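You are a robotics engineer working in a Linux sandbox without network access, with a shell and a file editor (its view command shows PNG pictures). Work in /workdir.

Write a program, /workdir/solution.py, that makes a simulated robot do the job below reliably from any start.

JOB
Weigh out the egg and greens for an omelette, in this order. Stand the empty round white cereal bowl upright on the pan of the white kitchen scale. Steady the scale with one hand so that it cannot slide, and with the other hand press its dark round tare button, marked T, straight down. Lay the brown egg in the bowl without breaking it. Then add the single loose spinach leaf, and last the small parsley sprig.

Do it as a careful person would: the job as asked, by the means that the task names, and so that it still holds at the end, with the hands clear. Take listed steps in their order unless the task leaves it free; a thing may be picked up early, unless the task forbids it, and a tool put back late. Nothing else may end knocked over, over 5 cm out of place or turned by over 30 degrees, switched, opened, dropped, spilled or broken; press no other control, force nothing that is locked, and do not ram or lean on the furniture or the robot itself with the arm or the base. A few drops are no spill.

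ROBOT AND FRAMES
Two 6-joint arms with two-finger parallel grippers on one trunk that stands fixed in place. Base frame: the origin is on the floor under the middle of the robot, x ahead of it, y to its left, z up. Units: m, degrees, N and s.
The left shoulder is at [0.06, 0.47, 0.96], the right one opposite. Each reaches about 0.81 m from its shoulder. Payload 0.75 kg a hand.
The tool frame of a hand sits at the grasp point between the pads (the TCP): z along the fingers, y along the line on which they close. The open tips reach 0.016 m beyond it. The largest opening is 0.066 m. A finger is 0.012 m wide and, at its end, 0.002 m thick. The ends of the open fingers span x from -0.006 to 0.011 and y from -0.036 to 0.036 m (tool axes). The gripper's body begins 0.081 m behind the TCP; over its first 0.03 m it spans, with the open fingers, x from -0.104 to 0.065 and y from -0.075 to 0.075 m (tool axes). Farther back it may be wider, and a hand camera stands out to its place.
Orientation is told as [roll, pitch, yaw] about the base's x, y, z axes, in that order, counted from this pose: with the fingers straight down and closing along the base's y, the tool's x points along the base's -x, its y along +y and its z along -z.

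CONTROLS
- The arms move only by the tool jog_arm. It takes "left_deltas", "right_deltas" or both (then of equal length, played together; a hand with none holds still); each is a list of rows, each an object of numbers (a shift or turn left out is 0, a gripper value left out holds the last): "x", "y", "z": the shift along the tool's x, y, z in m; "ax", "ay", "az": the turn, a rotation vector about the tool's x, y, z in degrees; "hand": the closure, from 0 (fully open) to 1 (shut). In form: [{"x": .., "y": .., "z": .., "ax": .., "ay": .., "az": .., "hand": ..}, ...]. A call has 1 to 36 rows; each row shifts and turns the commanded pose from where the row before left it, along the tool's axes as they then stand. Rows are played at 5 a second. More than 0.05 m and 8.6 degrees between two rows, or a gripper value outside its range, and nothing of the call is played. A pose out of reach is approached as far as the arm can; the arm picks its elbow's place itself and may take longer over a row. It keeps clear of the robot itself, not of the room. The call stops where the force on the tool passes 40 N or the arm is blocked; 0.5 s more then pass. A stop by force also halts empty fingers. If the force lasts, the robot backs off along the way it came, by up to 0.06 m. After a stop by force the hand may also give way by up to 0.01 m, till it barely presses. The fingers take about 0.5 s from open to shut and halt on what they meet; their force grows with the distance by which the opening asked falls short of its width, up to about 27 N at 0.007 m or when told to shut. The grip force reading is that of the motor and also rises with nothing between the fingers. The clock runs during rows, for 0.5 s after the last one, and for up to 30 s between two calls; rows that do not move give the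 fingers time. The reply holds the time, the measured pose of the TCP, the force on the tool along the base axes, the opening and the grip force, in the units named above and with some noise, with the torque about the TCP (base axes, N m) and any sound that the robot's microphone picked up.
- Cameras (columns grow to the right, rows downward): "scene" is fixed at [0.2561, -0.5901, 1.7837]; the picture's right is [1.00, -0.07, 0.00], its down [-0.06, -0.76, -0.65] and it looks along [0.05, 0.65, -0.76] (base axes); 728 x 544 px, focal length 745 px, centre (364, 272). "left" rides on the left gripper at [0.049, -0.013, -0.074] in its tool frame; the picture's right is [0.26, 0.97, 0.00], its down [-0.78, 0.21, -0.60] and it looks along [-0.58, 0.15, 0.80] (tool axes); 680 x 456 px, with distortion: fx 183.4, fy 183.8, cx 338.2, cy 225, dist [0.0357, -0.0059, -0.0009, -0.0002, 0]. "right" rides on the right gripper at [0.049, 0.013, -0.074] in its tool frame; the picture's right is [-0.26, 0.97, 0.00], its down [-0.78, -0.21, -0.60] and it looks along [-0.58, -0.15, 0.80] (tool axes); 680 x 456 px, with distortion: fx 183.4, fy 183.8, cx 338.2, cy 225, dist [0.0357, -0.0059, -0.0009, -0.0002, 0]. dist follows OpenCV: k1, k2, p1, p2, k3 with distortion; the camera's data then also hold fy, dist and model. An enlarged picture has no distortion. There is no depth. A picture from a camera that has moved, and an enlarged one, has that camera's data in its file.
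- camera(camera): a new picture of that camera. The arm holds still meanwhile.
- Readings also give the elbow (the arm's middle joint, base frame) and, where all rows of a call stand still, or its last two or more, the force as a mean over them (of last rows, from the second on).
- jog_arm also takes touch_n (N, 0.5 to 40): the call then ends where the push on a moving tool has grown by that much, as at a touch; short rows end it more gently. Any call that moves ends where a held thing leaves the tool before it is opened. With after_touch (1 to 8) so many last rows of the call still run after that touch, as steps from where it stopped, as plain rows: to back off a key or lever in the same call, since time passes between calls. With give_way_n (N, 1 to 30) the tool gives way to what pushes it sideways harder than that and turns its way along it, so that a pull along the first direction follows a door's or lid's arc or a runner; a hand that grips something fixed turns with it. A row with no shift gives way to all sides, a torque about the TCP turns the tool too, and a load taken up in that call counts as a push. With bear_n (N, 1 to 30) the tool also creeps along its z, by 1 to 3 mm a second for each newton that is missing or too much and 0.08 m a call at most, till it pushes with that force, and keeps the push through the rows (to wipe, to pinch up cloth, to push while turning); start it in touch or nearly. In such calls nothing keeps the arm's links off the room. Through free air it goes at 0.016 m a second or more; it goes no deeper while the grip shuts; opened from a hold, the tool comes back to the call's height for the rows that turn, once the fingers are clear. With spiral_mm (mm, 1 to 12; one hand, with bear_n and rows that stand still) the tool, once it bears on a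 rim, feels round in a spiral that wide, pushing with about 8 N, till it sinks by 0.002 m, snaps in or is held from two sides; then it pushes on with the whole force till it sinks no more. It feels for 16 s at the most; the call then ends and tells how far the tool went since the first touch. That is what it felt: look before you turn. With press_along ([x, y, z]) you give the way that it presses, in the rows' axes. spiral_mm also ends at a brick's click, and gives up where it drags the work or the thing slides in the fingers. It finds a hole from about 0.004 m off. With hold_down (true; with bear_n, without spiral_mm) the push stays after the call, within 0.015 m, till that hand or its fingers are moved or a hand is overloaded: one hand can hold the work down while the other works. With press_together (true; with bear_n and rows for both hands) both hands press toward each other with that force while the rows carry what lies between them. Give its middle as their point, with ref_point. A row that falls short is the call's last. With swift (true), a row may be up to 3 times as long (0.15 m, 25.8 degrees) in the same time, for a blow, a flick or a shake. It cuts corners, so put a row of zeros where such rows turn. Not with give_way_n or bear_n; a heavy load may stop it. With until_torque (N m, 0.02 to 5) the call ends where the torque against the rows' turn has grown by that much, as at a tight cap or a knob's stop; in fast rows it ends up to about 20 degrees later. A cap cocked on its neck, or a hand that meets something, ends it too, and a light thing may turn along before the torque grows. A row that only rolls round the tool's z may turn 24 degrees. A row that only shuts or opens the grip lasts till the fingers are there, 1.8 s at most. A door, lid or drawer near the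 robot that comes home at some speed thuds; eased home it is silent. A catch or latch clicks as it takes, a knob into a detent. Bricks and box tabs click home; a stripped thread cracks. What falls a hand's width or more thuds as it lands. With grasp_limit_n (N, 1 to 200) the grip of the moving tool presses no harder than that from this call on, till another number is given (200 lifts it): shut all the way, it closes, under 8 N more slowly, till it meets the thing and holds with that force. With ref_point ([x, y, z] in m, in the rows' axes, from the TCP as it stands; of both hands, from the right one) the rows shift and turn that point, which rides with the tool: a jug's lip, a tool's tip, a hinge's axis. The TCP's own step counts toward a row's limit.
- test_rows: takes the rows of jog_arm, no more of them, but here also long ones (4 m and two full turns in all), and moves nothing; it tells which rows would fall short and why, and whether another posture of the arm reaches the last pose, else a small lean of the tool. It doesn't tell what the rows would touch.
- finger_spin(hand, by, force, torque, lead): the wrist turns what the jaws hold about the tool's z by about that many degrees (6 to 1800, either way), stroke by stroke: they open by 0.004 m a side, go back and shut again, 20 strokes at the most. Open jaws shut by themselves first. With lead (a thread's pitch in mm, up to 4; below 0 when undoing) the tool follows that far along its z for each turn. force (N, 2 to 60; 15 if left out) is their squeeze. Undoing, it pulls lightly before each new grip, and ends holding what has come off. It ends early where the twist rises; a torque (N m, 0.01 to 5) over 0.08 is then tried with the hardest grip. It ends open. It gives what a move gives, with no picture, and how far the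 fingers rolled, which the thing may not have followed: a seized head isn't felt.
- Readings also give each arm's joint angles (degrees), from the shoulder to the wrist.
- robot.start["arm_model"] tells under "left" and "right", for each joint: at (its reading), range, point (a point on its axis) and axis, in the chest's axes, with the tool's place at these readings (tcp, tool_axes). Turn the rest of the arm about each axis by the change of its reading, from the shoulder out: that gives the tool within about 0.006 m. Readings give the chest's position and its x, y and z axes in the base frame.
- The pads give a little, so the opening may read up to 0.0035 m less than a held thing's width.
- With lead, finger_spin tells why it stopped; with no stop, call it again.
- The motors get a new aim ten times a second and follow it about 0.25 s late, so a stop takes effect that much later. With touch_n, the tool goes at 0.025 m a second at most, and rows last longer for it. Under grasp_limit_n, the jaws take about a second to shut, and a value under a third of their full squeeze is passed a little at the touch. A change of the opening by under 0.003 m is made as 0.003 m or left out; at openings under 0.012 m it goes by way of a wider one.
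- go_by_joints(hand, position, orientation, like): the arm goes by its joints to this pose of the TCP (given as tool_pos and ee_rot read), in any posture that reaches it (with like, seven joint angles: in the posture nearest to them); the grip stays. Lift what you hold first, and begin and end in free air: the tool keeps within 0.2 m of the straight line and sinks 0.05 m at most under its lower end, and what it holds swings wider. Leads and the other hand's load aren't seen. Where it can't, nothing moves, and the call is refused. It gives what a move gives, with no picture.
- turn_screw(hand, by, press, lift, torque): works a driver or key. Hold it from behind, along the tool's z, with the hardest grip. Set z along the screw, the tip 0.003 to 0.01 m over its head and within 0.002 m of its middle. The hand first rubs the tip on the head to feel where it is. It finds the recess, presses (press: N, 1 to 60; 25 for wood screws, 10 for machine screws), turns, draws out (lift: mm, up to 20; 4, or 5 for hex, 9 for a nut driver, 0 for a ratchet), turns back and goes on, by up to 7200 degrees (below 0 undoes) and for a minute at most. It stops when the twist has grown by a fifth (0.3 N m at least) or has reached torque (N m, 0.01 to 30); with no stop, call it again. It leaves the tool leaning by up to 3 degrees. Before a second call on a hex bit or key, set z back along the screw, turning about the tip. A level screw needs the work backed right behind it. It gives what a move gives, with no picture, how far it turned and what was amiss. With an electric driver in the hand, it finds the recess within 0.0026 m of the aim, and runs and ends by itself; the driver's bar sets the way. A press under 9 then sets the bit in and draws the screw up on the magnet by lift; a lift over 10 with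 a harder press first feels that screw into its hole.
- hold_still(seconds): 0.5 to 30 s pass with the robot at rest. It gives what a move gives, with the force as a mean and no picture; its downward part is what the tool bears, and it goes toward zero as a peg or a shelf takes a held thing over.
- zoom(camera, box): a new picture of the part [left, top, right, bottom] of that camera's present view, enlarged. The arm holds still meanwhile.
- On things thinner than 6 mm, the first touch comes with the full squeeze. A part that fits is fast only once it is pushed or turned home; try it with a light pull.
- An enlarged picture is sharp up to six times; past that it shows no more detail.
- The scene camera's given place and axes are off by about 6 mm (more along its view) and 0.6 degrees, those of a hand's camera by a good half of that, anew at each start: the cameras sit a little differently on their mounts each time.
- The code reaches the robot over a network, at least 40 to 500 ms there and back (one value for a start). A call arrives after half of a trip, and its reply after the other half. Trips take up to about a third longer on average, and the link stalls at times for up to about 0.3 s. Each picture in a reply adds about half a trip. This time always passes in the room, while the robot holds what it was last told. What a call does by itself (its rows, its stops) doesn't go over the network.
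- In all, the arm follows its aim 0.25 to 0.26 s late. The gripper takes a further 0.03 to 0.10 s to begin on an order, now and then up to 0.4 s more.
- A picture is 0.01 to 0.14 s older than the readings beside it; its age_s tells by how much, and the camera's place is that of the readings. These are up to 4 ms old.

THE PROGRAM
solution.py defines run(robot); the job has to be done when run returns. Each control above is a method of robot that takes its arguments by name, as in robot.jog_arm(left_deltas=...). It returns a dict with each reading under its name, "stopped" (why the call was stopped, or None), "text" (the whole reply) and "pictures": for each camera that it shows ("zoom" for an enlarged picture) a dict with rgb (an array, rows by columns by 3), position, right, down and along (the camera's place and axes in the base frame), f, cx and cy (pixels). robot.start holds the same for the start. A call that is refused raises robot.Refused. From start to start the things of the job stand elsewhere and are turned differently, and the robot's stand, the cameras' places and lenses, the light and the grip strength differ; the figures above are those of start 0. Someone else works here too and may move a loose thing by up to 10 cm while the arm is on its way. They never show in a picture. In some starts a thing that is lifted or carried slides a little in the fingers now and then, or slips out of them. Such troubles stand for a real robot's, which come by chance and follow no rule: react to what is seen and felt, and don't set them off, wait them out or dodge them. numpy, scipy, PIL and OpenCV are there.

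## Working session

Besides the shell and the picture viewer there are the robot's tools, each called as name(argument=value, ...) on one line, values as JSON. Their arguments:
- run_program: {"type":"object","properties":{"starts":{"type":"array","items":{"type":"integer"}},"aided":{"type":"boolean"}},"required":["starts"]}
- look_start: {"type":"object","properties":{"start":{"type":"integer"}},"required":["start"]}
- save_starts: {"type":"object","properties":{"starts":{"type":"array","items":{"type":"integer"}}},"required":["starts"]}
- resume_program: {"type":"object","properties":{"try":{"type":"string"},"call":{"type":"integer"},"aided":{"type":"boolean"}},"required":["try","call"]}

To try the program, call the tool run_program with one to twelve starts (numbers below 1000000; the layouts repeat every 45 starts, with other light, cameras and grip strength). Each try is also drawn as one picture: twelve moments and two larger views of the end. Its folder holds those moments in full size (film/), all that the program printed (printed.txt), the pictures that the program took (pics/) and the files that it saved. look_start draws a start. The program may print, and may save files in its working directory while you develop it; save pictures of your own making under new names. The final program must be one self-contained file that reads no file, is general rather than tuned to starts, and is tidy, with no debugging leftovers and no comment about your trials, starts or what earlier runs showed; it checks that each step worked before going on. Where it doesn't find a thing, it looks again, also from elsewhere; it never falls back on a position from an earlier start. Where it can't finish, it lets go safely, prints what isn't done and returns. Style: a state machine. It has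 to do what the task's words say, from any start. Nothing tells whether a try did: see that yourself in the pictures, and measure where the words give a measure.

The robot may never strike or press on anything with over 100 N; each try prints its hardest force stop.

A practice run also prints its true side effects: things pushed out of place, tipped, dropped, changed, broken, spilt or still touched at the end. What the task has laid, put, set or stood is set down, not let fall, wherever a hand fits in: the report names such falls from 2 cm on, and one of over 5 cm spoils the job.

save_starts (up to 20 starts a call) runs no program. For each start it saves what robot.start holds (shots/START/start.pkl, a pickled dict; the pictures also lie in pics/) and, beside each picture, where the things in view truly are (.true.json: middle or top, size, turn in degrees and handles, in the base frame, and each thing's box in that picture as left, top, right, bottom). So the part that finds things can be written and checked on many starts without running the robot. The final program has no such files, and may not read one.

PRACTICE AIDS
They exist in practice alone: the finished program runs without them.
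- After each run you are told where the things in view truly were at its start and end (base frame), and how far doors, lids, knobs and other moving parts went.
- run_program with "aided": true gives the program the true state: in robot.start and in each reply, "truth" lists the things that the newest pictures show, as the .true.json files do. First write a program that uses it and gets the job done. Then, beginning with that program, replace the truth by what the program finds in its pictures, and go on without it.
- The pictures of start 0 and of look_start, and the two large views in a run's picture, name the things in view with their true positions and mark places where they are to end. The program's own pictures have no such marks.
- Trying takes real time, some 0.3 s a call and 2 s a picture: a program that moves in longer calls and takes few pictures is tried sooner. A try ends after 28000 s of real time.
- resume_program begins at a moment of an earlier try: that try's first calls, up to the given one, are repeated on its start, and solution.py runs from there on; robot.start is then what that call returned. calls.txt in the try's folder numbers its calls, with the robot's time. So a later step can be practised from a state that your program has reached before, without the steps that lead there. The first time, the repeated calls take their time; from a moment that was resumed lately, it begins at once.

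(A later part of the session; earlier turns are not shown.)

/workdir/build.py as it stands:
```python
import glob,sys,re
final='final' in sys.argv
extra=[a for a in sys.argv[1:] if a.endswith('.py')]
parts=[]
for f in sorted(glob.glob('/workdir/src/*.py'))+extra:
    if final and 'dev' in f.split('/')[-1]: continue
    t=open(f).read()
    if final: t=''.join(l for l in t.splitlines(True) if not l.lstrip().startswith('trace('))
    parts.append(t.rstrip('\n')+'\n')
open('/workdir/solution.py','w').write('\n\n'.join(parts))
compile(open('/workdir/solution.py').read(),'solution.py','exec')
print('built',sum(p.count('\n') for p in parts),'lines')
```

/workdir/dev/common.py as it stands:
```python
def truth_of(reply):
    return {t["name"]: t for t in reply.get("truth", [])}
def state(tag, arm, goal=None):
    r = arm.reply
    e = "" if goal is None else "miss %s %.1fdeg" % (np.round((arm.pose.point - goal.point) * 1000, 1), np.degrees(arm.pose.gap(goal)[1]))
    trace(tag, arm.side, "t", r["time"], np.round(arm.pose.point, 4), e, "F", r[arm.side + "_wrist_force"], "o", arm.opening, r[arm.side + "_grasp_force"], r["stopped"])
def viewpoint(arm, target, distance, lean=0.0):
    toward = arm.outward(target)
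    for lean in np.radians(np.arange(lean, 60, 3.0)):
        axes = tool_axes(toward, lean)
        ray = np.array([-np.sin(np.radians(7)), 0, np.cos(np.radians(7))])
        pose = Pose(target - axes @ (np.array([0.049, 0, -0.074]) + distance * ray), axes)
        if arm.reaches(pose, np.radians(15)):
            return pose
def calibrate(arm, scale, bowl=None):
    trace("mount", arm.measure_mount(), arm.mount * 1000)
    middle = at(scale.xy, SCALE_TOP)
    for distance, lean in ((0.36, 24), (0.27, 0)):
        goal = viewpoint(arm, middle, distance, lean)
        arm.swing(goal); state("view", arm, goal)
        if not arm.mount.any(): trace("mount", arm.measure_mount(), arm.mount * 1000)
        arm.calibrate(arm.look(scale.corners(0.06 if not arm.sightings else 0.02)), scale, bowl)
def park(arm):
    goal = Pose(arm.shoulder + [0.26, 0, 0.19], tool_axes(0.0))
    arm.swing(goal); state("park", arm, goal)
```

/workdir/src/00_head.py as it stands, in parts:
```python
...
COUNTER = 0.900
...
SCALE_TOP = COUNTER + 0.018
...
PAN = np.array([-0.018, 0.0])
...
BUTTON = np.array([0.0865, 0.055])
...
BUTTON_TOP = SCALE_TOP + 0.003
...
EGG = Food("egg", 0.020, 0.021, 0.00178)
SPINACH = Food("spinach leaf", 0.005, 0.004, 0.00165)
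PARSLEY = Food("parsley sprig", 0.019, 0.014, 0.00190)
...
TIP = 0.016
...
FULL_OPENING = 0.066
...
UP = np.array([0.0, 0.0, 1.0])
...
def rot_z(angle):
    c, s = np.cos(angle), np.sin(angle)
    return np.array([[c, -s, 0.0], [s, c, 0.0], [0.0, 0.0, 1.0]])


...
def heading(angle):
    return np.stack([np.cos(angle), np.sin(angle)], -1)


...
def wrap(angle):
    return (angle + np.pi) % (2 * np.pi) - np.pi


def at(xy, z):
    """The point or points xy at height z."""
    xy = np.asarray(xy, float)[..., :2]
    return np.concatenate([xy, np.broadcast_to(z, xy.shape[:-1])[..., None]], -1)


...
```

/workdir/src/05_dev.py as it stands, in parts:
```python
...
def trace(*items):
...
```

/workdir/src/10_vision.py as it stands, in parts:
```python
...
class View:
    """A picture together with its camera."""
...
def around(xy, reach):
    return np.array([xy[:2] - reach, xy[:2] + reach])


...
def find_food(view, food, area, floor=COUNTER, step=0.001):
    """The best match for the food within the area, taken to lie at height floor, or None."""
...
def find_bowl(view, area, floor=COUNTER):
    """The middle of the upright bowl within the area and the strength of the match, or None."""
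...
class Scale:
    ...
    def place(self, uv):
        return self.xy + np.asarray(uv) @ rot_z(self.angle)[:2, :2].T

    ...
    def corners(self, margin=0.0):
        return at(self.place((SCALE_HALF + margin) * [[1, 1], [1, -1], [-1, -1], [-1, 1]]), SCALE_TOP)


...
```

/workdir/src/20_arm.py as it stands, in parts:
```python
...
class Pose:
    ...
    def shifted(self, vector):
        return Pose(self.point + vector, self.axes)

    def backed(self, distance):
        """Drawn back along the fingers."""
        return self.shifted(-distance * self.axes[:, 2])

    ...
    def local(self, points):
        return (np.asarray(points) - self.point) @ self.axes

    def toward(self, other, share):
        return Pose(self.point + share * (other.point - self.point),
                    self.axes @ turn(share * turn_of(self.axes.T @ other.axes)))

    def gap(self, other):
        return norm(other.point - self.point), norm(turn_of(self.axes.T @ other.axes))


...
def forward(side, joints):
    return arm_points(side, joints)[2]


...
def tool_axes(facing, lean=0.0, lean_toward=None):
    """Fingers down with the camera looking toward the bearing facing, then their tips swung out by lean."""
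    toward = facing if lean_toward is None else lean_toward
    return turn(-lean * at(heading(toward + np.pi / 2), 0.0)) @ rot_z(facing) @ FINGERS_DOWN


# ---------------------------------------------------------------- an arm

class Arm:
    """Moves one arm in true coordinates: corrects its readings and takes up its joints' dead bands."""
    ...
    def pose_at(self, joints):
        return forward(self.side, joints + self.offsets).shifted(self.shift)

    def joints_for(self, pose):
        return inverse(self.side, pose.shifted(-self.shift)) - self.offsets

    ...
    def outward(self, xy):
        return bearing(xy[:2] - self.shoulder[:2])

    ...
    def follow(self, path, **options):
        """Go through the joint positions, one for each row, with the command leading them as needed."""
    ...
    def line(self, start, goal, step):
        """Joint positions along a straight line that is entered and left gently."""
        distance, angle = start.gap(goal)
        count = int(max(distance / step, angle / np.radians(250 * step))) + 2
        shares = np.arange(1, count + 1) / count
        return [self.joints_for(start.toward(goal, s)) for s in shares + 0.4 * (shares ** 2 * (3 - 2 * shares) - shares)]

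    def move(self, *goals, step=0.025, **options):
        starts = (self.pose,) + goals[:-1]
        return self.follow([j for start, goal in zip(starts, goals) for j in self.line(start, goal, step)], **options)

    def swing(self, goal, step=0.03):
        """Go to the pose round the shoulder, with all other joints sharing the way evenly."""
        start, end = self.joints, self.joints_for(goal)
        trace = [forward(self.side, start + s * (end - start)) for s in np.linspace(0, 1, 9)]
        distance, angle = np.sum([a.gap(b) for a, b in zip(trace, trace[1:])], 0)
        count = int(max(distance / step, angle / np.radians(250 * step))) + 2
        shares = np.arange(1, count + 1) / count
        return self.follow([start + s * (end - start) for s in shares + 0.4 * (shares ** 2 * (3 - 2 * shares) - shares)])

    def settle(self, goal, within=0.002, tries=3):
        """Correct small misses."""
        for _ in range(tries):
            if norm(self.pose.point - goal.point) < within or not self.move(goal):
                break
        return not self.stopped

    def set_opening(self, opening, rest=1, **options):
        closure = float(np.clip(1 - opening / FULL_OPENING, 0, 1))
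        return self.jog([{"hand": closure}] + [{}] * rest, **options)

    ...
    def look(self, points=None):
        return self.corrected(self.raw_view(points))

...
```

run_program(starts=[5], aided=true)

```text
start 5: the program ran to its end; ended at 87 s after 58 calls; force stops 0; side effects: none; picture: runs/010_start5/film.png
truly, at the start (base frame, m): cereal bowl middle [0.433, 0.142, 0.934], turned -8.0 degrees; kitchen scale pan top [0.459, -0.065, 0.918], turned -91.0 degrees; kitchen scale middle [0.441, -0.065, 0.909], turned -91.0 degrees; kitchen scale tare button middle [0.354, -0.119, 0.919], slid to -0.0 (shut 0.0, open 0.002); egg middle [0.425, -0.261, 0.919], turned -101.0 degrees; spinach leaf middle [0.327, -0.252, 0.904], turned 106.0 degrees; parsley sprig middle [0.286, 0.12, 0.921], turned -67.0 degrees; top right island drawer middle [0.477, -0.03, 0.779], slid to 0.0 (shut 0.0, open 0.475)
truly, at the end (base frame, m): cereal bowl middle [0.433, 0.142, 0.934], turned -8.0 degrees; kitchen scale pan top [0.459, -0.065, 0.918], turned -91.0 degrees; kitchen scale middle [0.441, -0.065, 0.909], turned -91.0 degrees; kitchen scale tare button middle [0.354, -0.119, 0.919], slid to -0.0 (shut 0.0, open 0.002); egg middle [0.425, -0.261, 0.919], turned -101.0 degrees; spinach leaf middle [0.327, -0.252, 0.904], turned 106.0 degrees; parsley sprig middle [0.286, 0.12, 0.921], turned -67.0 degrees; china garlic spoon middle [0.585, 0.595, 0.916], turned -59.0 degrees; square dinner plate middle [0.659, 0.402, 0.914], turned -83.0 degrees; china salt spoon middle [0.636, 0.619, 0.916], turned -57.0 degrees
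truly, parts that move: kitchen scale tare button slides from 0 (shut) to 2 (open) mm: -0 at the start, -0 to -0 on the way, -0 at the end; top right island drawer slides from 0 (shut) to 475 (open) mm: 0 at the start, 0 to 0 on the way, 0 at the end; dial turns from 0 (shut) to 355 (open) degrees: 0 at the start, 0 to 0 on the way, 0 at the end; second right island drawer slides from 0 (shut) to 475 (open) mm: 0 at the start, 0 to 0 on the way, 0 at the end; third right island drawer slides from 0 (shut) to 475 (open) mm: 0 at the start, 0 to 0 on the way, 0 at the end
```

```bash
cd /workdir && cat runs/010_start5/log.txt | cut -c1-260
```

```text
park left t 3.7000 [0.3155 0.4718 1.1514] miss [-4.5  1.8  1.4] 1.2deg F [12.9, -0.5, 9.7] o 0.0659 0.1000 None
mount True [-2.791  -0.8035  2.7962]
view right t 6.8000 [ 0.3647 -0.1499  1.1814] miss [-0.6 -4.4  2.5] 0.2deg F [12.7, 13.8, 13.6] o 0.0659 0.0000 None
calibrate right 0.9583 [-0.0158  0.0074 -0.0026  0.0299  0.0659  0.0448] [0.0003 0.0004 0.0013 0.0122 0.0089 0.0046] [ 0.0362 -0.0069  0.0119 -0.0932 -0.0218  0.0509 -0.0072  0.0042] [ 0.5187 -0.0995  0.1707 -1.335  -0.3117  0.729  -0.5989  0.3484  0.1462 -0.1
view right t 9.4000 [ 0.4092 -0.0967  1.1091] miss [-1.2  0.8  1.7] 0.4deg F [-15.6, -14.6, -11.8] o 0.0659 0.0000 None
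calibrate right 0.7202 [-0.0018  0.0008  0.0009 -0.0044  0.0053  0.0015] [0.0002 0.0002 0.0008 0.0111 0.0081 0.0041] [ 0.0236 -0.0055  0.0132 -0.0869 -0.0283  0.0398 -0.0109  0.0053] [ 0.3376 -0.0783  0.1886 -1.245  -0.4058  0.5705 -0.9059  0.4458  0.2188 -0.5
hover right t 13.8000 [ 0.4568 -0.0677  1.0156] miss [-1.1  0.8  2. ] 0.3deg F [1.2, 0.8, 5.6] o 0.0000 17.5000 None
hover right t 16.2000 [ 0.4599 -0.0679  0.9483] miss [ 2.1  0.6 -0.2] 0.6deg F [1.4, 3.0, 5.3] o 0.0000 17.0000 None
step right t 17.3000 [ 0.4594 -0.0684  0.9455] miss [ 1.6  0.1 12. ] 0.6deg F [1.6, 1.7, 5.9] o 0.0000 17.6000 None
step right t 18.4000 [ 0.4599 -0.068   0.9428] miss [2.  0.6 9.2] 0.6deg F [0.8, 1.0, 5.3] o 0.0000 17.0000 None
step right t 19.4000 [ 0.4598 -0.0679  0.9401] miss [2.  0.6 6.5] 0.6deg F [2.3, 2.5, 6.3] o 0.0000 17.3000 None
step right t 20.4000 [ 0.4609 -0.0671  0.939 ] miss [3.1 1.4 5.4] 0.6deg F [7.6, 5.5, 12.6] o 0.0000 17.6000 None
step right t 21.4000 [ 0.4609 -0.0671  0.939 ] miss [3.1 1.4 5.4] 0.6deg F [2.7, 2.8, 11.9] o 0.0000 16.7000 None
step right t 22.4000 [ 0.4612 -0.0669  0.9389] miss [3.3 1.6 5.3] 0.7deg F [4.9, 4.4, 16.7] o 0.0000 16.9000 None
step right t 23.5000 [ 0.4617 -0.0662  0.9387] miss [3.9 2.3 5.2] 1.0deg F [4.1, 4.5, 18.7] o 0.0000 16.7000 None
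step right t 24.6000 [ 0.4618 -0.0661  0.9387] miss [4.  2.5 5.1] 1.4deg F [2.9, 2.6, 20.2] o 0.0000 17.3000 None
step right t 25.6000 [ 0.4617 -0.0661  0.9386] miss [3.9 2.4 5. ] 1.6deg F [3.2, 2.0, 21.7] o 0.0000 17.1000 None
up right t 27.1000 [ 0.4553 -0.0691  0.9517] miss [ -2.5  -0.6 -21.9] 1.9deg F [-0.8, -1.7, -7.8] o 0.0000 17.7000 None
hover right t 28.4000 [ 0.4583 -0.069   0.95  ] miss [ 0.4 -0.5 -3.5] 0.8deg F [17.1, 17.4, 0.4] o 0.0000 17.4000 None
touch 1 right t 30.0000 [ 0.4587 -0.0689  0.9447] miss [ 0.8 -0.3 11.1] 0.2deg F [9.9, 9.1, 3.2] o 0.0000 17.1000 stopped in row 4 (right hand): the force on the tool changed by as much as was asked; the commanded pose now lies on the row's line, as far along 
time: 30.0
left_tool_pos: [0.3137, 0.4724, 1.1513]
left_ee_rot: [-1.2, -0.8, 0.0]
left_wrist_force: [-1.2, 0.8, 1.0]
left_ft_torque: [-0.07, 0.1, -0.04]
left_opening: 0.0659
left_grasp_force: 0.0
left_joint angles: [-1.5, -17.9, 0.0, 91.1, 1.3, 106.2, -1.2]
left_elbow: [0.0242, 0.469, 1.264]
right_t
  still right t 31.1000 [ 0.4586 -0.069   0.9445] miss [ 0.8 -0.5 10.9] 0.2deg F [9.8, 7.1, 3.0] o 0.0000 17.4000 None
up right t 32.5000 [ 0.4556 -0.0686  0.9744] miss [-2.2 -0.1  0.9] 0.4deg F [2.3, 0.9, -8.6] o 0.0000 17.0000 None
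hover right t 34.1000 [ 0.457  -0.068   0.9634] miss [-0.8  0.6  9.8] 1.2deg F [0.5, 1.1, 6.2] o 0.0000 18.0000 None
touch 2 right t 35.8000 [ 0.4575 -0.0696  0.9556] miss [-0.3 -1.1 22. ] 0.3deg F [-8.8, -8.1, -4.3] o 0.0000 16.8000 stopped in row 4 (right hand): the force on the tool changed by as much as was asked; the commanded pose now lies on the row's line, as far alo
time: 35.8
left_tool_pos: [0.3138, 0.4723, 1.1512]
left_ee_rot: [-1.2, -0.8, 0.0]
left_wrist_force: [0.1, 0.7, 1.3]
left_ft_torque: [-0.05, 0.09, -0.05]
left_opening: 0.0659
left_grasp_force: 0.1
left_joint angles: [-1.5, -17.9, 0.0, 91.1, 1.3, 106.2, -1.2]
left_elbow: [0.0242, 0.469, 1.264]
right_t
  still right t 36.9000 [ 0.4573 -0.0699  0.9567] miss [-0.5 -1.4 23.1] 0.4deg F [-10.2, -9.6, -4.9] o 0.0000 17.0000 None
up right t 38.2000 [ 0.4586 -0.0688  0.9743] miss [ 0.7 -0.3  0.8] 0.2deg F [1.5, 1.6, -8.9] o 0.0000 17.2000 None
hover right t 39.8000 [ 0.4584 -0.0658  0.9642] miss [ 0.6  2.7 10.6] 1.0deg F [1.7, 2.1, 6.9] o 0.0000 17.8000 None
touch 4 right t 42.9000 [ 0.4572 -0.0691  0.9391] miss [-0.6 -0.5  5.6] 0.5deg F [-10.8, -9.7, -4.5] o 0.0000 17.7000 stopped in row 11 (right hand): the force on the tool changed by as much as was asked; the commanded pose now lies on the row's line, as far a
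time: 42.9
left_tool_pos: [0.3139, 0.4723, 1.1512]
left_ee_rot: [-1.2, -0.8, 0.0]
left_wrist_force: [-0.7, 0.1, 0.9]
left_ft_torque: [0.0, 0.04, 0.0]
left_opening: 0.0659
left_grasp_force: 0.1
left_joint angles: [-1.5, -17.9, 0.0, 91.1, 1.3, 106.2, -1.2]
left_elbow: [0.0242, 0.469, 1.264]
right_tool
  still right t 43.9000 [ 0.4582 -0.0704  0.9409] miss [ 0.4 -1.9  7.4] 0.9deg F [-8.7, -9.4, -3.0] o 0.0000 16.8000 None
up right t 45.4000 [ 0.4572 -0.0673  0.9696] miss [-0.6  1.3 -3.9] 0.6deg F [1.7, 0.8, -8.4] o 0.0000 17.3000 None
hover right t 49.5000 [ 0.4527 -0.198   1.0016] miss [0.6 0.5 5.6] 0.8deg F [-1.8, -0.3, 1.2] o 0.0000 17.5000 None
hover right t 52.1000 [ 0.4512 -0.1984  0.9331] miss [-0.9  0.1  2.1] 0.2deg F [-2.0, -0.8, 3.9] o 0.0000 16.9000 None
step right t 53.1000 [ 0.4514 -0.1982  0.9313] miss [-0.6  0.3 15.3] 0.3deg F [1.7, -0.6, 5.9] o 0.0000 17.3000 None
step right t 54.1000 [ 0.4516 -0.1983  0.9286] miss [-0.5  0.3 12.6] 0.3deg F [0.7, 1.2, 6.5] o 0.0000 17.1000 None
step right t 55.2000 [ 0.4522 -0.1978  0.9255] miss [0.1 0.8 9.5] 0.2deg F [2.5, 1.1, 7.0] o 0.0000 17.2000 None
step right t 56.2000 [ 0.4521 -0.1975  0.9228] miss [0.1 1.1 6.8] 0.3deg F [2.3, 0.8, 6.3] o 0.0000 16.9000 None
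step right t 57.2000 [ 0.4519 -0.1977  0.9194] miss [-0.2  0.9  3.4] 0.2deg F [2.3, 1.2, 6.2] o 0.0000 16.9000 None
step right t 58.2000 [ 0.4527 -0.1971  0.9166] miss [0.6 1.5 0.6] 0.3deg F [3.3, 0.7, 11.1] o 0.0000 17.4000 None
step right t 59.2000 [ 0.4528 -0.1971  0.9165] miss [0.7 1.5 0.5] 0.3deg F [8.1, 5.1, 16.9] o 0.0000 17.1000 None
step right t 60.2000 [ 0.4527 -0.1972  0.9165] miss [0.7 1.4 0.5] 0.6deg F [9.7, 4.8, 18.7] o 0.0000 17.6000 None
step right t 61.2000 [ 0.4527 -0.1972  0.9164] miss [0.7 1.4 0.4] 0.7deg F [2.9, 1.4, 20.3] o 0.0000 17.5000 None
up right t 62.6000 [ 0.4514 -0.2003  0.939 ] miss [ -0.7  -1.7 -17. ] 1.0deg F [-0.2, 1.8, -8.4] o 0.0000 17.1000 None
hover right t 63.9000 [ 0.4518 -0.1976  0.9374] miss [-0.2  1.   1.4] 0.3deg F [20.0, 12.4, 0.8] o 0.0000 17.0000 None
touch 1 right t 65.6000 [ 0.4509 -0.1973  0.9311] miss [-1.1  1.2 15.1] 0.1deg F [-6.1, -3.5, -4.2] o 0.0000 16.9000 stopped in row 4 (right hand): the force on the tool changed by as much as was asked; the commanded pose now lies on the row's line, as far alo
time: 65.6
left_tool_pos: [0.314, 0.4723, 1.151]
left_ee_rot: [-1.2, -0.7, 0.0]
left_wrist_force: [-1.2, -0.1, 0.8]
left_ft_torque: [-0.03, -0.01, 0.0]
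left_opening: 0.0659
left_grasp_force: 0.0
left_joint angles: [-1.5, -17.9, 0.0, 91.1, 1.2, 106.2, -1.2]
left_elbow: [0.025, 0.469, 1.2639]
right_to
  still right t 66.7000 [ 0.451  -0.1973  0.9313] miss [-1.   1.2 15.3] 0.1deg F [-6.1, -4.1, -4.2] o 0.0000 17.1000 None
up right t 67.9000 [ 0.4517 -0.1994  0.9586] miss [-0.4 -0.9  2.6] 0.5deg F [1.2, 1.9, -8.0] o 0.0000 17.5000 None
hover right t 69.6000 [ 0.4533 -0.1985  0.9425] miss [1.3 0.1 6.5] 0.6deg F [1.3, 0.9, 7.7] o 0.0000 18.0000 None
touch 2 right t 72.3000 [ 0.451  -0.1986  0.9199] miss [-1.  -0.   3.9] 0.3deg F [-3.2, -2.9, -3.0] o 0.0000 17.1000 stopped in row 10 (right hand): the force on the tool changed by as much as was asked; the commanded pose now lies on the row's line, as far al
time: 72.3
left_tool_pos: [0.3141, 0.4723, 1.151]
left_ee_rot: [-1.2, -0.7, 0.0]
left_wrist_force: [-0.2, -0.4, -0.3]
left_ft_torque: [-0.01, 0.01, 0.0]
left_opening: 0.0659
left_grasp_force: 0.1
left_joint angles: [-1.5, -17.9, 0.0, 91.1, 1.2, 106.2, -1.2]
left_elbow: [0.025, 0.469, 1.2639]
right_t
  still right t 73.3000 [ 0.4509 -0.1988  0.9214] miss [-1.1 -0.3  5.4] 0.5deg F [-10.7, -7.2, -4.0] o 0.0000 17.3000 None
up right t 74.8000 [ 0.4518 -0.198   0.9558] miss [-0.2  0.5 -0.2] 0.3deg F [0.8, 1.7, -8.9] o 0.0000 17.3000 None
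hover right t 76.2000 [ 0.4525 -0.1987  0.9414] miss [ 0.5 -0.2  5.4] 0.7deg F [3.8, 2.4, 5.5] o 0.0000 17.2000 None
touch 4 right t 79.3000 [ 0.4515 -0.2001  0.9167] miss [-0.6 -1.6  0.7] 0.5deg F [-7.1, -4.9, -2.7] o 0.0000 17.2000 stopped in row 11 (right hand): the force on the tool changed by as much as was asked; the commanded pose now lies on the row's line, as far al
time: 79.3
left_tool_pos: [0.3141, 0.4723, 1.151]
left_ee_rot: [-1.2, -0.7, 0.0]
left_wrist_force: [-0.7, -0.3, 0.1]
left_ft_torque: [0.01, 0.01, -0.01]
left_opening: 0.0659
left_grasp_force: 0.0
left_joint angles: [-1.5, -17.9, 0.0, 91.1, 1.2, 106.2, -1.2]
left_elbow: [0.025, 0.469, 1.2639]
right_t
  still right t 80.3000 [ 0.4509 -0.2015  0.9186] miss [-1.2 -2.9  2.6] 0.4deg F [-13.5, -8.5, -3.4] o 0.0000 17.3000 None
up right t 81.8000 [ 0.4524 -0.199   0.9557] miss [ 0.4 -0.5 -0.3] 0.5deg F [1.2, -0.4, -7.7] o 0.0000 16.5000 None
park right t 87.0000 [ 0.3174 -0.4714  1.1522] miss [-2.6 -1.4  2.2] 1.0deg F [13.1, 0.5, 6.7] o 0.0000 17.2000 None
```

```bash
cd /workdir && grep -m1 "stopped in row" runs/010_start5/log.txt | cut -c1-700; python3 - <<'EOF'
import re
p='/workdir/src/20_arm.py';t=open(p).read()
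t=t.replace('''        trace = [forward(self.side, start + s * (end - start)) for s in np.linspace(0, 1, 9)]
        distance, angle = np.sum([a.gap(b) for a, b in zip(trace, trace[1:])], 0)
        count = int(max(distance / step, angle / np.radians(250 * step))) + 2
        shares = np.arange(1, count + 1) / count
        return self.follow([start + s * (end - start) for s in shares + 0.4 * (shares ** 2 * (3 - 2 * shares) - shares)])
''','''        height = self.pose.point[2]

        def between(share):
            pose = self.pose_at(start + share * (end - start))
            return Pose(at(pose.point, height + share * (goal.point[2] - height)), pose.axes)

        way = [between(share) for share in np.linspace(0, 1, 9)]
        distance, angle = np.sum([a.gap(b) for a, b in zip(way, way[1:])], 0)
        return self.follow([self.joints_for(between(share)) for share in eased(distance, angle, step)])
''')
t=t.replace('''        distance, angle = start.gap(goal)
        count = int(max(distance / step, angle / np.radians(250 * step))) + 2
        shares = np.arange(1, count + 1) / count
        return [self.joints_for(start.toward(goal, s)) for s in shares + 0.4 * (shares ** 2 * (3 - 2 * shares) - shares)]
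''','''        return [self.joints_for(start.toward(goal, share)) for share in eased(*start.gap(goal), step)]
''')
t=t.replace('''# ---------------------------------------------------------------- an arm
''','''def eased(distance, angle, step):
    """Shares of a way, one for each row, that enter and leave it gently."""
    count = int(max(distance / step, angle / np.radians(250 * step))) + 2
    shares = np.arange(1, count + 1) / count
    return shares + 0.4 * (shares ** 2 * (3 - 2 * shares) - shares)


# ---------------------------------------------------------------- an arm
''')
t=t.replace('''    def set_opening(self''','''    def lower(self, goal, beyond, stride=0.004):
        """Feel straight down, to the goal and by beyond past it; tell whether something stopped the hand."""
        while self.pose.point[2] > goal.point[2] - beyond + 0.001:
            height = self.pose.point[2]
            aim = Pose(at(goal.point, max(height - stride, goal.point[2] - beyond)), goal.axes)
            if not self.move(aim):
                return True
            trace("lower", self.side, (self.pose.point - goal.point) * 1000, self.force)
            if height - self.pose.point[2] < 0.3 * (height - aim.point[2]):
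                self.lead += self.joints_for(aim) - self.joints
                return True
        return False

    def set_opening(self''')
open(p,'w').write(t)
EOF
cat >> dev/common.py <<'EOF'
def snap(robot, name, point, w=0.13):
    v = View(robot.start["pictures"]["scene"])
    box = v.box(np.array(point) + w * np.array([[1, 1, 0], [-1, -1, 0], [1, -1, 0], [-1, 1, 0], [0, 0, 0.8]]))
    r = robot.zoom(camera="scene", box=box)
    cv2.imwrite(name + ".jpg", r["pictures"]["zoom"]["rgb"][..., ::-1])
    return truth_of(r)
def keep(name, view):
    cv2.imwrite(name + ".jpg", view.rgb[..., ::-1]); _pickle.dump(vars(view), open(name + ".pkl", "wb")); return view
def where(tag, robot, arm, name):
    T = truth_of(robot.camera(camera=arm.side))
    t = T.get(name)
    if t: trace(tag, name, t["centre"], "yaw", t["yaw"], "tilt", t["tilt"], "in hand", np.round(arm.pose.local(t["centre"]) * 1000, 1))
    else: trace(tag, name, "not in view")
EOF
cat > dev/e2.py <<'EOF'
def run(robot):
    T = truth_of(robot.start)
    scale = Scale(np.array(T["kitchen scale"]["centre"][:2]), np.radians(T["kitchen scale"]["yaw"] - 90))
    left, right = Arm(robot, "left"), Arm(robot, "right")
    bowl = at(T["cereal bowl"]["centre"], COUNTER)
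    park(left); calibrate(right, scale, bowl); park(right); calibrate(left, scale, bowl)
    # bowl
    arm = left
    arm.swing(viewpoint(arm, bowl + 0.06 * UP, 0.25))
    found = find_bowl(keep("bowl_a", arm.look(at(around(bowl, 0.15), 0.96))), around(bowl, 0.05)); trace("bowl seen", (found[0] - bowl[:2]) * 1000, found[1])
    def rim_pose(foot, out):
        return Pose(foot + at(-0.0693 * heading(out), 0.053), tool_axes(out - np.pi / 2, np.radians(16), out))
    g = rim_pose(at(found[0], COUNTER), arm.outward(bowl))
    arm.swing(g.backed(0.09)); state("hover", arm, g.backed(0.09))
    found = find_bowl(keep("bowl_b", arm.look()), around(bowl, 0.05)); trace("bowl seen", (found[0] - bowl[:2]) * 1000, found[1])
    g = rim_pose(at(found[0], COUNTER), arm.outward(bowl))
    arm.set_opening(0.04); arm.move(g.backed(0.01), step=0.015); arm.settle(g, 0.0015); state("at rim", arm, g)
    arm.set_opening(0.0, 3, grasp_limit_n=200); state("shut", arm, g); where("shut", robot, arm, "cereal bowl")
    arm.move(g.shifted(0.05 * UP), step=0.01); state("lift", arm, g.shifted(0.05 * UP)); where("lift", robot, arm, "cereal bowl")
    snap(robot, "s_lift", bowl); keep("bowl_c", arm.look())
    pan = at(scale.place(PAN), SCALE_TOP); p = rim_pose(pan, arm.outward(pan))
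    arm.move(p.shifted(0.03 * UP), step=0.015); state("over", arm, p.shifted(0.03 * UP)); where("over", robot, arm, "cereal bowl"); keep("bowl_d", arm.look())
    arm.move(p.shifted(0.012 * UP), step=0.008); trace(arm.lower(p, 0.012)); where("down", robot, arm, "cereal bowl")
    arm.set_opening(0.03, 3); where("open", robot, arm, "cereal bowl")
    arm.move(arm.pose.backed(0.09), step=0.015); where("away", robot, arm, "cereal bowl"); snap(robot, "s_placed", pan)
    # tare
    arm.swing(arm.pose.shifted(0.03 * UP - 0.06 * at(heading(arm.outward(pan)), 0)))
    def tip_pose(arm, point, lean):
        axes = tool_axes(arm.outward(point), np.radians(lean))
        return Pose(point - axes @ [0.007 if lean else 0.0025, 0, TIP], axes)
    s = tip_pose(left, at(scale.place([0.0865, -0.058]), SCALE_TOP), 8)
    left.set_opening(0.0); left.swing(s.backed(0.10)); left.move(s.shifted(0.012 * UP), step=0.015); trace(left.lower(s, 0.012)); state("steady", left, s)
    b = tip_pose(right, at(scale.place(BUTTON), BUTTON_TOP), 0)
    b = Pose(b.point, b.axes @ rot_z(np.radians(0)))
    park(left)
    right.set_opening(0.0); right.swing(b.backed(0.10)); keep("button_a", right.look(scale.corners(0.01)))
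    right.move(b.shifted(0.012 * UP), step=0.015); right.settle(b.shifted(0.006 * UP)); keep("button_b", right.look())
    for k in range(9):
        right.follow([right.joints_for(right.pose.shifted(-0.002 * UP))]); state("step", right, b); trace([k for k in right.reply if "sound" in k or "heard" in k], right.reply["text"].split("chest axes")[-1][60:200])
    snap(robot, "s_press", pan)
    right.move(b.shifted(0.04 * UP)); right.move(b.backed(0.12)); snap(robot, "s_tared", pan)
    # foods
    for food, arm in ((EGG, right), (SPINACH, right), (PARSLEY, left)):
        if food is PARSLEY: park(right)
        c = np.array(T[food.name]["centre"]); n = food.name[:3]
        arm.set_opening(FULL_OPENING)
        arm.swing(Pose(c + 0.11 * UP, tool_axes(arm.outward(c))))
        v = keep(n + "_a", arm.look(at(around(c, 0.09), 0.91)))
        f = find_food(v, food, around(c, 0.09), step=0.0007); trace(n, (f.xy - c[:2]) * 1000, np.degrees(f.angle), f.length, f.width, f.whole, T[food.name]["yaw"])
        facing = arm.outward(c) + wrap(2 * (f.angle - arm.outward(c))) / 2
        arm.swing(Pose(at(f.xy, 0.98), tool_axes(facing)))
        v = keep(n + "_b", arm.look(at(around(c, 0.07), 0.91)))
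        f = find_food(v, food, around(c, 0.07), step=0.0007); trace(n, (f.xy - c[:2]) * 1000, np.degrees(f.angle), f.length, f.width, f.whole, T[food.name]["yaw"])
        arm.move(Pose(at(f.xy, 1.04), tool_axes(facing)))
    park(left)
EOF
python3 build.py dev/common.py dev/e2.py
```

```text
touch 1 right t 30.0000 [ 0.4587 -0.0689  0.9447] miss [ 0.8 -0.3 11.1] 0.2deg F [9.9, 9.1, 3.2] o 0.0000 17.1000 stopped in row 4 (right hand): the force on the tool changed by as much as was asked; the commanded pose now lies on the row's line, as far along as the tool got
built 883 lines
```

run_program(starts=[5], aided=true)

```text
start 5: the program ran to its end; ended at 132 s after 84 calls; force stops 1, the hardest at 40 N; side effects: none; picture: runs/011_start5/film.png
truly, at the start (base frame, m): cereal bowl middle [0.433, 0.142, 0.934], turned -8.0 degrees; kitchen scale pan top [0.459, -0.065, 0.918], turned -91.0 degrees; kitchen scale middle [0.441, -0.065, 0.909], turned -91.0 degrees; kitchen scale tare button middle [0.354, -0.119, 0.919], slid to -0.0 (shut 0.0, open 0.002); egg middle [0.425, -0.261, 0.919], turned -101.0 degrees; spinach leaf middle [0.327, -0.252, 0.904], turned 106.0 degrees; parsley sprig middle [0.286, 0.12, 0.921], turned -67.0 degrees; top right island drawer middle [0.477, -0.03, 0.779], slid to 0.0 (shut 0.0, open 0.475)
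truly, at the end (base frame, m): cereal bowl middle [0.463, -0.068, 0.952], turned -21.0 degrees; kitchen scale pan top [0.459, -0.065, 0.918], turned -91.0 degrees; kitchen scale middle [0.441, -0.065, 0.909], turned -91.0 degrees; kitchen scale tare button middle [0.354, -0.119, 0.919], slid to -0.0 (shut 0.0, open 0.002); egg middle [0.425, -0.261, 0.919], turned -101.0 degrees; spinach leaf middle [0.327, -0.252, 0.904], turned 106.0 degrees; parsley sprig middle [0.286, 0.12, 0.921], turned -67.0 degrees; square dinner plate middle [0.659, 0.402, 0.914], turned -83.0 degrees
truly, parts that move: kitchen scale tare button slides from 0 (shut) to 2 (open) mm: -0 at the start, -0 to 2 on the way, -0 at the end; top right island drawer slides from 0 (shut) to 475 (open) mm: 0 at the start, 0 to 0 on the way, 0 at the end; dial turns from 0 (shut) to 355 (open) degrees: 0 at the start, 0 to 0 on the way, 0 at the end; second right island drawer slides from 0 (shut) to 475 (open) mm: 0 at the start, 0 to 0 on the way, 0 at the end
```

```bash
cd /workdir && grep -v "^calibrate\|^ " runs/011_start5/log.txt | cut -c1-200; cat > dev/mont.py <<'EOF'
import sys,cv2,numpy as np
out=sys.argv[1];cols=int(sys.argv[2]);w=int(sys.argv[3]);fs=sys.argv[4:];h=w*3//4
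T=[]
for f in fs:
    im=cv2.imread(f);k=min(w/im.shape[1],h/im.shape[0]);im=cv2.resize(im,None,fx=k,fy=k,interpolation=cv2.INTER_AREA)
    t=np.zeros((h,w,3),'u1');t[:im.shape[0],:im.shape[1]]=im[:h,:w];cv2.putText(t,'/'.join(f.split('/')[-2:])[-34:],(3,13),0,0.45,(0,0,255),1);T.append(t)
T+=[T[0]*0]*(-len(T)%cols)
cv2.imwrite(out,np.vstack([np.hstack(T[i:i+cols]) for i in range(0,len(T),cols)]))
EOF
cd runs/011_start5 && python3 ../../dev/mont.py ../../pics/m.png 4 440 bowl_a.jpg bowl_b.jpg bowl_c.jpg s_lift.jpg s_placed.jpg button_a.jpg button_b.jpg s_press.jpg egg_b.jpg spi_b.jpg par_a.jpg par_b.jpg
```

```text
park left t 3.7000 [0.3155 0.4713 1.1517] miss [-4.5  1.3  1.7] 1.3deg F [12.9, -0.6, 9.4] o 0.0659 0.1000 None
mount True [-2.791  -0.8035  2.7962]
view right t 6.9000 [ 0.3644 -0.1493  1.1812] miss [-0.9 -3.8  2.3] 0.3deg F [12.8, 14.0, 13.6] o 0.0659 0.0000 None
view right t 9.4000 [ 0.4095 -0.0974  1.11  ] miss [-0.9  0.1  2.5] 0.5deg F [-15.7, -14.6, -11.7] o 0.0659 0.0000 None
park right t 14.0000 [ 0.32   -0.4683  1.1482] miss [ 0.   1.7 -1.8] 0.4deg F [13.7, 0.6, 7.5] o 0.0659 0.0000 None
mount True [-3.9843 -0.4334  4.4834]
view left t 18.6000 [0.3657 0.0486 1.1594] miss [ 4.3  1.8 -6.5] 1.0deg F [-11.2, 16.2, -12.7] o 0.0659 0.1000 None
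view left t 21.0000 [0.3927 0.0007 1.0947] miss [-0.1 -2.   0.7] 0.3deg F [-13.8, 18.1, -10.0] o 0.0659 0.1000 None
bowl seen [-0.5  1. ] 0.8922
hover left t 28.3000 [0.3585 0.2046 1.0425] miss [-3.3 -0.5  3. ] 0.6deg F [12.3, -11.5, 5.2] o 0.0659 0.0000 None
bowl seen [-4.5  3.5] 0.8714
at rim left t 33.8000 [0.377  0.1922 0.9535] miss [0.5 1.  0.5] 0.1deg F [1.1, -2.5, 6.3] o 0.0400 0.0000 None
shut left t 35.8000 [0.377  0.1923 0.9525] miss [ 0.5  1.1 -0.5] 0.2deg F [0.6, -0.5, 6.0] o 0.0108 24.0000 None
shut cereal bowl [0.434, 0.141, 0.934] yaw -8.0000 tilt 0 in hand [-0.8 68.6 39. ]
lift left t 38.5000 [0.3751 0.1933 0.9946] miss [-1.4  2.1 -8.4] 1.2deg F [2.6, -0.8, -13.3] o 0.0104 23.8000 None
lift cereal bowl [0.431, 0.143, 0.969] yaw -8.0000 tilt 7 in hand [-0.8 66.2 44. ]
over left t 43.9000 [ 0.4203 -0.0127  1.0055] miss [ 2.8 -2.9  4.5] 0.5deg F [-17.4, 23.3, -11.2] o 0.0104 24.1000 None
over cereal bowl [0.465, -0.07, 0.979] yaw -20.0000 tilt 6 in hand [ 1.1 62.6 45.4]
lower left [ 0.568  -0.1741  6.3   ] [ 22.3 -29.7   5.4]
lower left [ 0.3122 -0.6029  5.6995] [ 18.8 -24.4   4.8]
True
down cereal bowl [0.463, -0.069, 0.954] yaw -20.0000 tilt 3 in hand [ 1.1 64.7 42.4]
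open cereal bowl [0.463, -0.068, 0.952] yaw -21.0000 tilt 0 in hand [ 1.7 62.9 44.8]
away cereal bowl [0.463, -0.068, 0.952] yaw -21.0000 tilt 0 in hand [  0.8  60.9 141.4]
lower left [1.0637 0.2925 7.5264] [-5.9  8.8 -2.2]
lower left [-0.2841 -0.014   0.6019] [ 10.6 -19.3   4.1]
lower left [-0.0324  0.5139 -0.3575] [ 14.5 -21.7   8.4]
True
steady left t 67.4000 [ 0.358  -0.009   0.9345] miss [-0.   0.5 -0.4] 0.4deg F [14.5, -21.7, 8.4] o 0.0000 16.9000 None
park left t 72.5000 [0.3154 0.4718 1.1512] miss [-4.6  1.8  1.2] 1.2deg F [11.9, -1.0, 8.6] o 0.0000 16.6000 None
step right t 83.3000 [ 0.3547 -0.1151  0.9417] miss [-0.5  1.4  4.7] 0.5deg F [1.2, 2.1, 6.3] o 0.0000 18.6000 None
[] so far: 1, the hardest at 40 N
step right t 84.2000 [ 0.355 -0.115  0.94 ] miss [-0.1  1.5  3. ] 0.5deg F [2.2, 2.5, 6.6] o 0.0000 18.8000 None
[] so far: 1, the hardest at 40 N
step right t 85.3000 [ 0.3553 -0.1146  0.9376] miss [0.2 1.9 0.6] 0.6deg F [2.1, 1.8, 7.2] o 0.0000 19.2000 None
[] so far: 1, the hardest at 40 N
step right t 86.3000 [ 0.3548 -0.1146  0.9357] miss [-0.4  2.  -1.3] 0.5deg F [4.0, 3.7, 8.3] o 0.0000 18.6000 None
['heard']  click
stops so far: 1, the hardest at 40 N
step right t 87.3000 [ 0.3549 -0.1146  0.9356] miss [-0.3  2.  -1.4] 0.6deg F [6.8, 7.8, 14.2] o 0.0000 18.5000 None
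[] 
stops so far: 1, the hardest at 40 N
step right t 88.3000 [ 0.355  -0.1146  0.9355] miss [-0.2  2.  -1.5] 0.7deg F [6.2, 8.2, 19.2] o 0.0000 19.2000 None
[] 
stops so far: 1, the hardest at 40 N
step right t 89.3000 [ 0.3549 -0.1146  0.9355] miss [-0.2  2.  -1.5] 0.8deg F [5.6, 7.9, 19.8] o 0.0000 18.7000 None
[] 
stops so far: 1, the hardest at 40 N
step right t 90.3000 [ 0.3549 -0.1146  0.9355] miss [-0.2  2.  -1.5] 0.9deg F [5.2, 5.2, 21.2] o 0.0000 18.2000 None
[] , 1.0]]
stops so far: 1, the hardest at 40 N
step right t 91.3000 [ 0.3549 -0.1146  0.9355] miss [-0.3  2.  -1.5] 1.1deg F [3.8, 4.4, 22.9] o 0.0000 18.5000 None
[] , 1.0]]
stops so far: 1, the hardest at 40 N
egg [-4.1428 -1.7696] 174.5485 0.0545 0.0413 True -101.0000
egg [-5.242  -1.9558] 172.5158 0.0552 0.0413 True -101.0000
spi [-6.1274  0.941 ] 105.8595 0.0524 0.0405 True 106.0000
spi [-5.7142  1.181 ] 102.4310 0.0504 0.0399 True 106.0000
park right t 117.2000 [ 0.3188 -0.4693  1.1512] miss [-1.2  0.7  1.2] 0.9deg F [3.4, 0.3, -6.7] o 0.0659 0.1000 None
par [-15.8839  21.6411] -165.5528 0.0719 0.0322 True -67.0000
par [-15.6097  22.2429] -166.3882 0.0712 0.0325 True -67.0000
park left t 131.9000 [0.318  0.4692 1.1523] miss [-2.  -0.8  2.3] 1.0deg F [5.6, -0.3, -1.1] o 0.0655 0.0000 None
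```

View /workdir/pics/m.png

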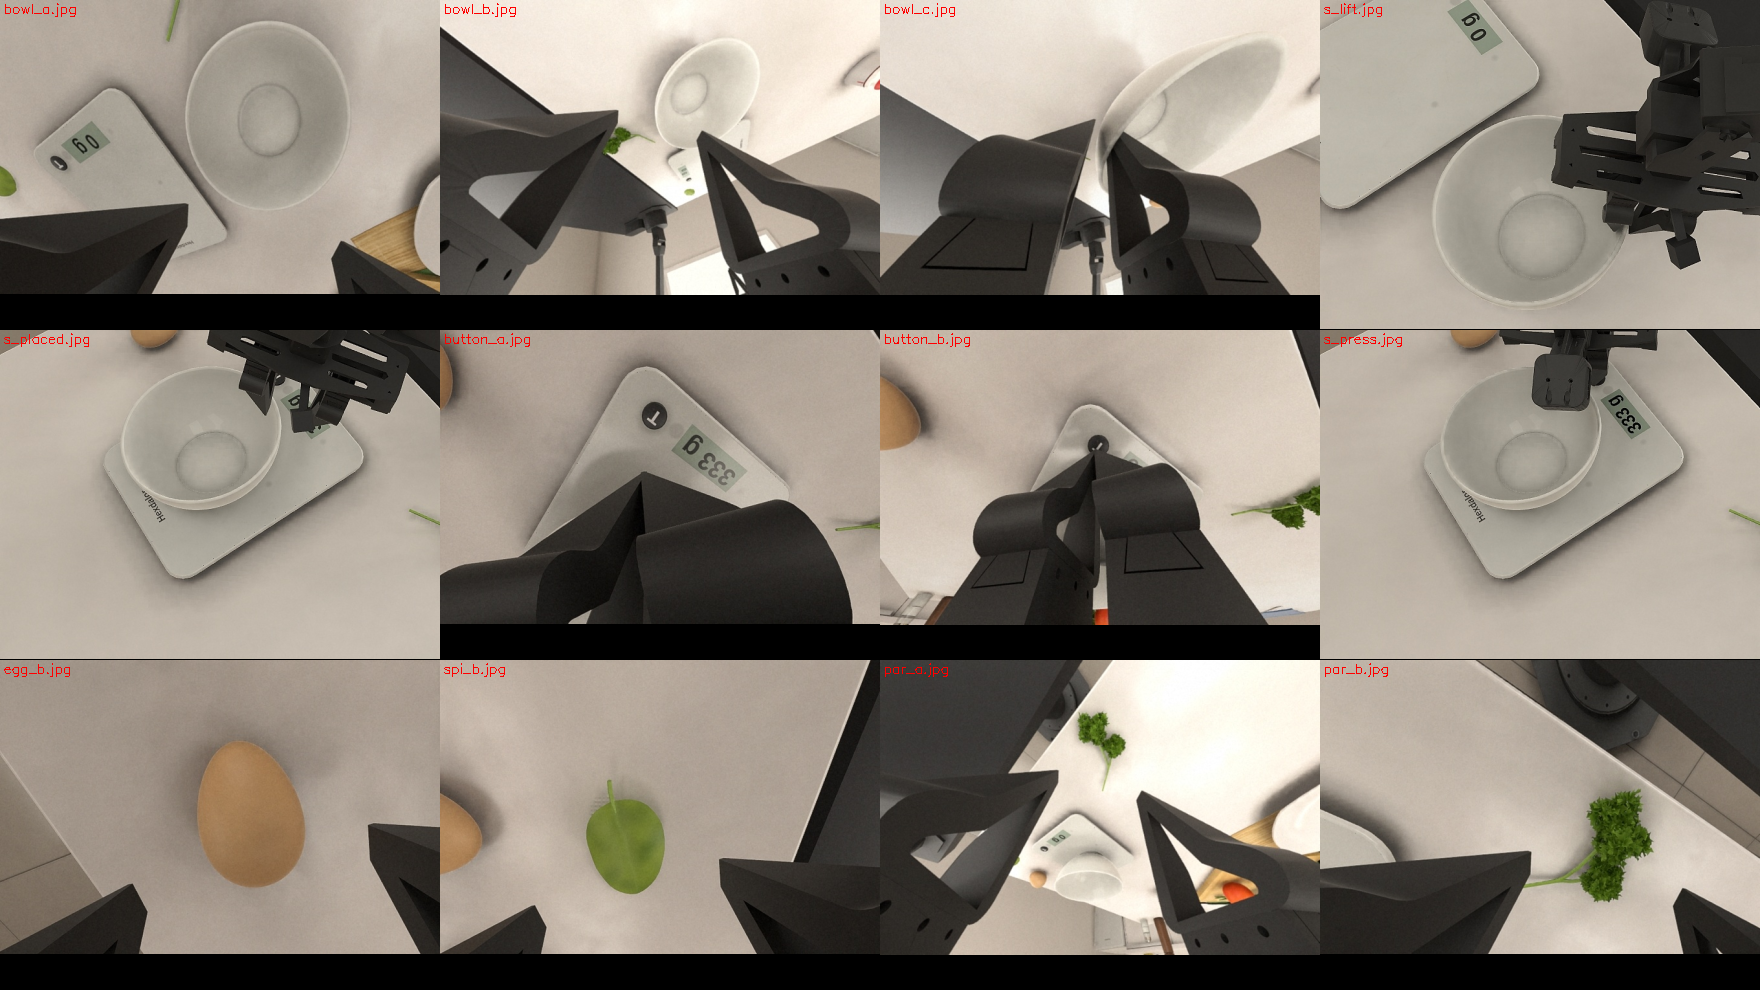

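```bash
cd /workdir && cat runs/011_start5/printed.txt | head; cat runs/011_start5/calls.txt | sed -n 14,52p | tr '\n' ';'; ls runs/011_start5/film | head -20
```

```text
14 24.5 s zoom;15 28.3 s jog_arm;16 28.6 s camera;17 30.2 s jog_arm;18 32.5 s jog_arm;19 33.8 s jog_arm;20 35.8 s jog_arm;21 36.1 s camera;22 38.5 s jog_arm;23 38.8 s camera;24 39.3 s zoom;25 39.7 s camera;26 43.9 s jog_arm;27 44.2 s camera;28 44.7 s camera;29 46.2 s jog_arm;30 47.4 s jog_arm;31 48.7 s jog_arm;32 49.0 s camera;33 51.0 s jog_arm;34 51.3 s camera;35 53.9 s jog_arm;36 54.2 s camera;37 54.6 s zoom;38 56.4 s jog_arm;39 57.8 s jog_arm;40 61.4 s jog_arm;41 63.9 s jog_arm;42 65.0 s jog_arm;43 66.2 s jog_arm;44 67.4 s jog_arm;45 72.5 s jog_arm;46 74.1 s jog_arm;47 77.9 s jog_arm;48 78.2 s zoom;49 80.5 s jog_arm;50 81.8 s jog_arm;51 82.1 s camera;52 83.3 s jog_arm;00_0s.png
01_14s.png
02_28s.png
03_39s.png
04_49s.png
05_61s.png
06_67s.png
07_78s.png
08_88s.png
09_102s.png
10_117s.png
11_132s.png
```

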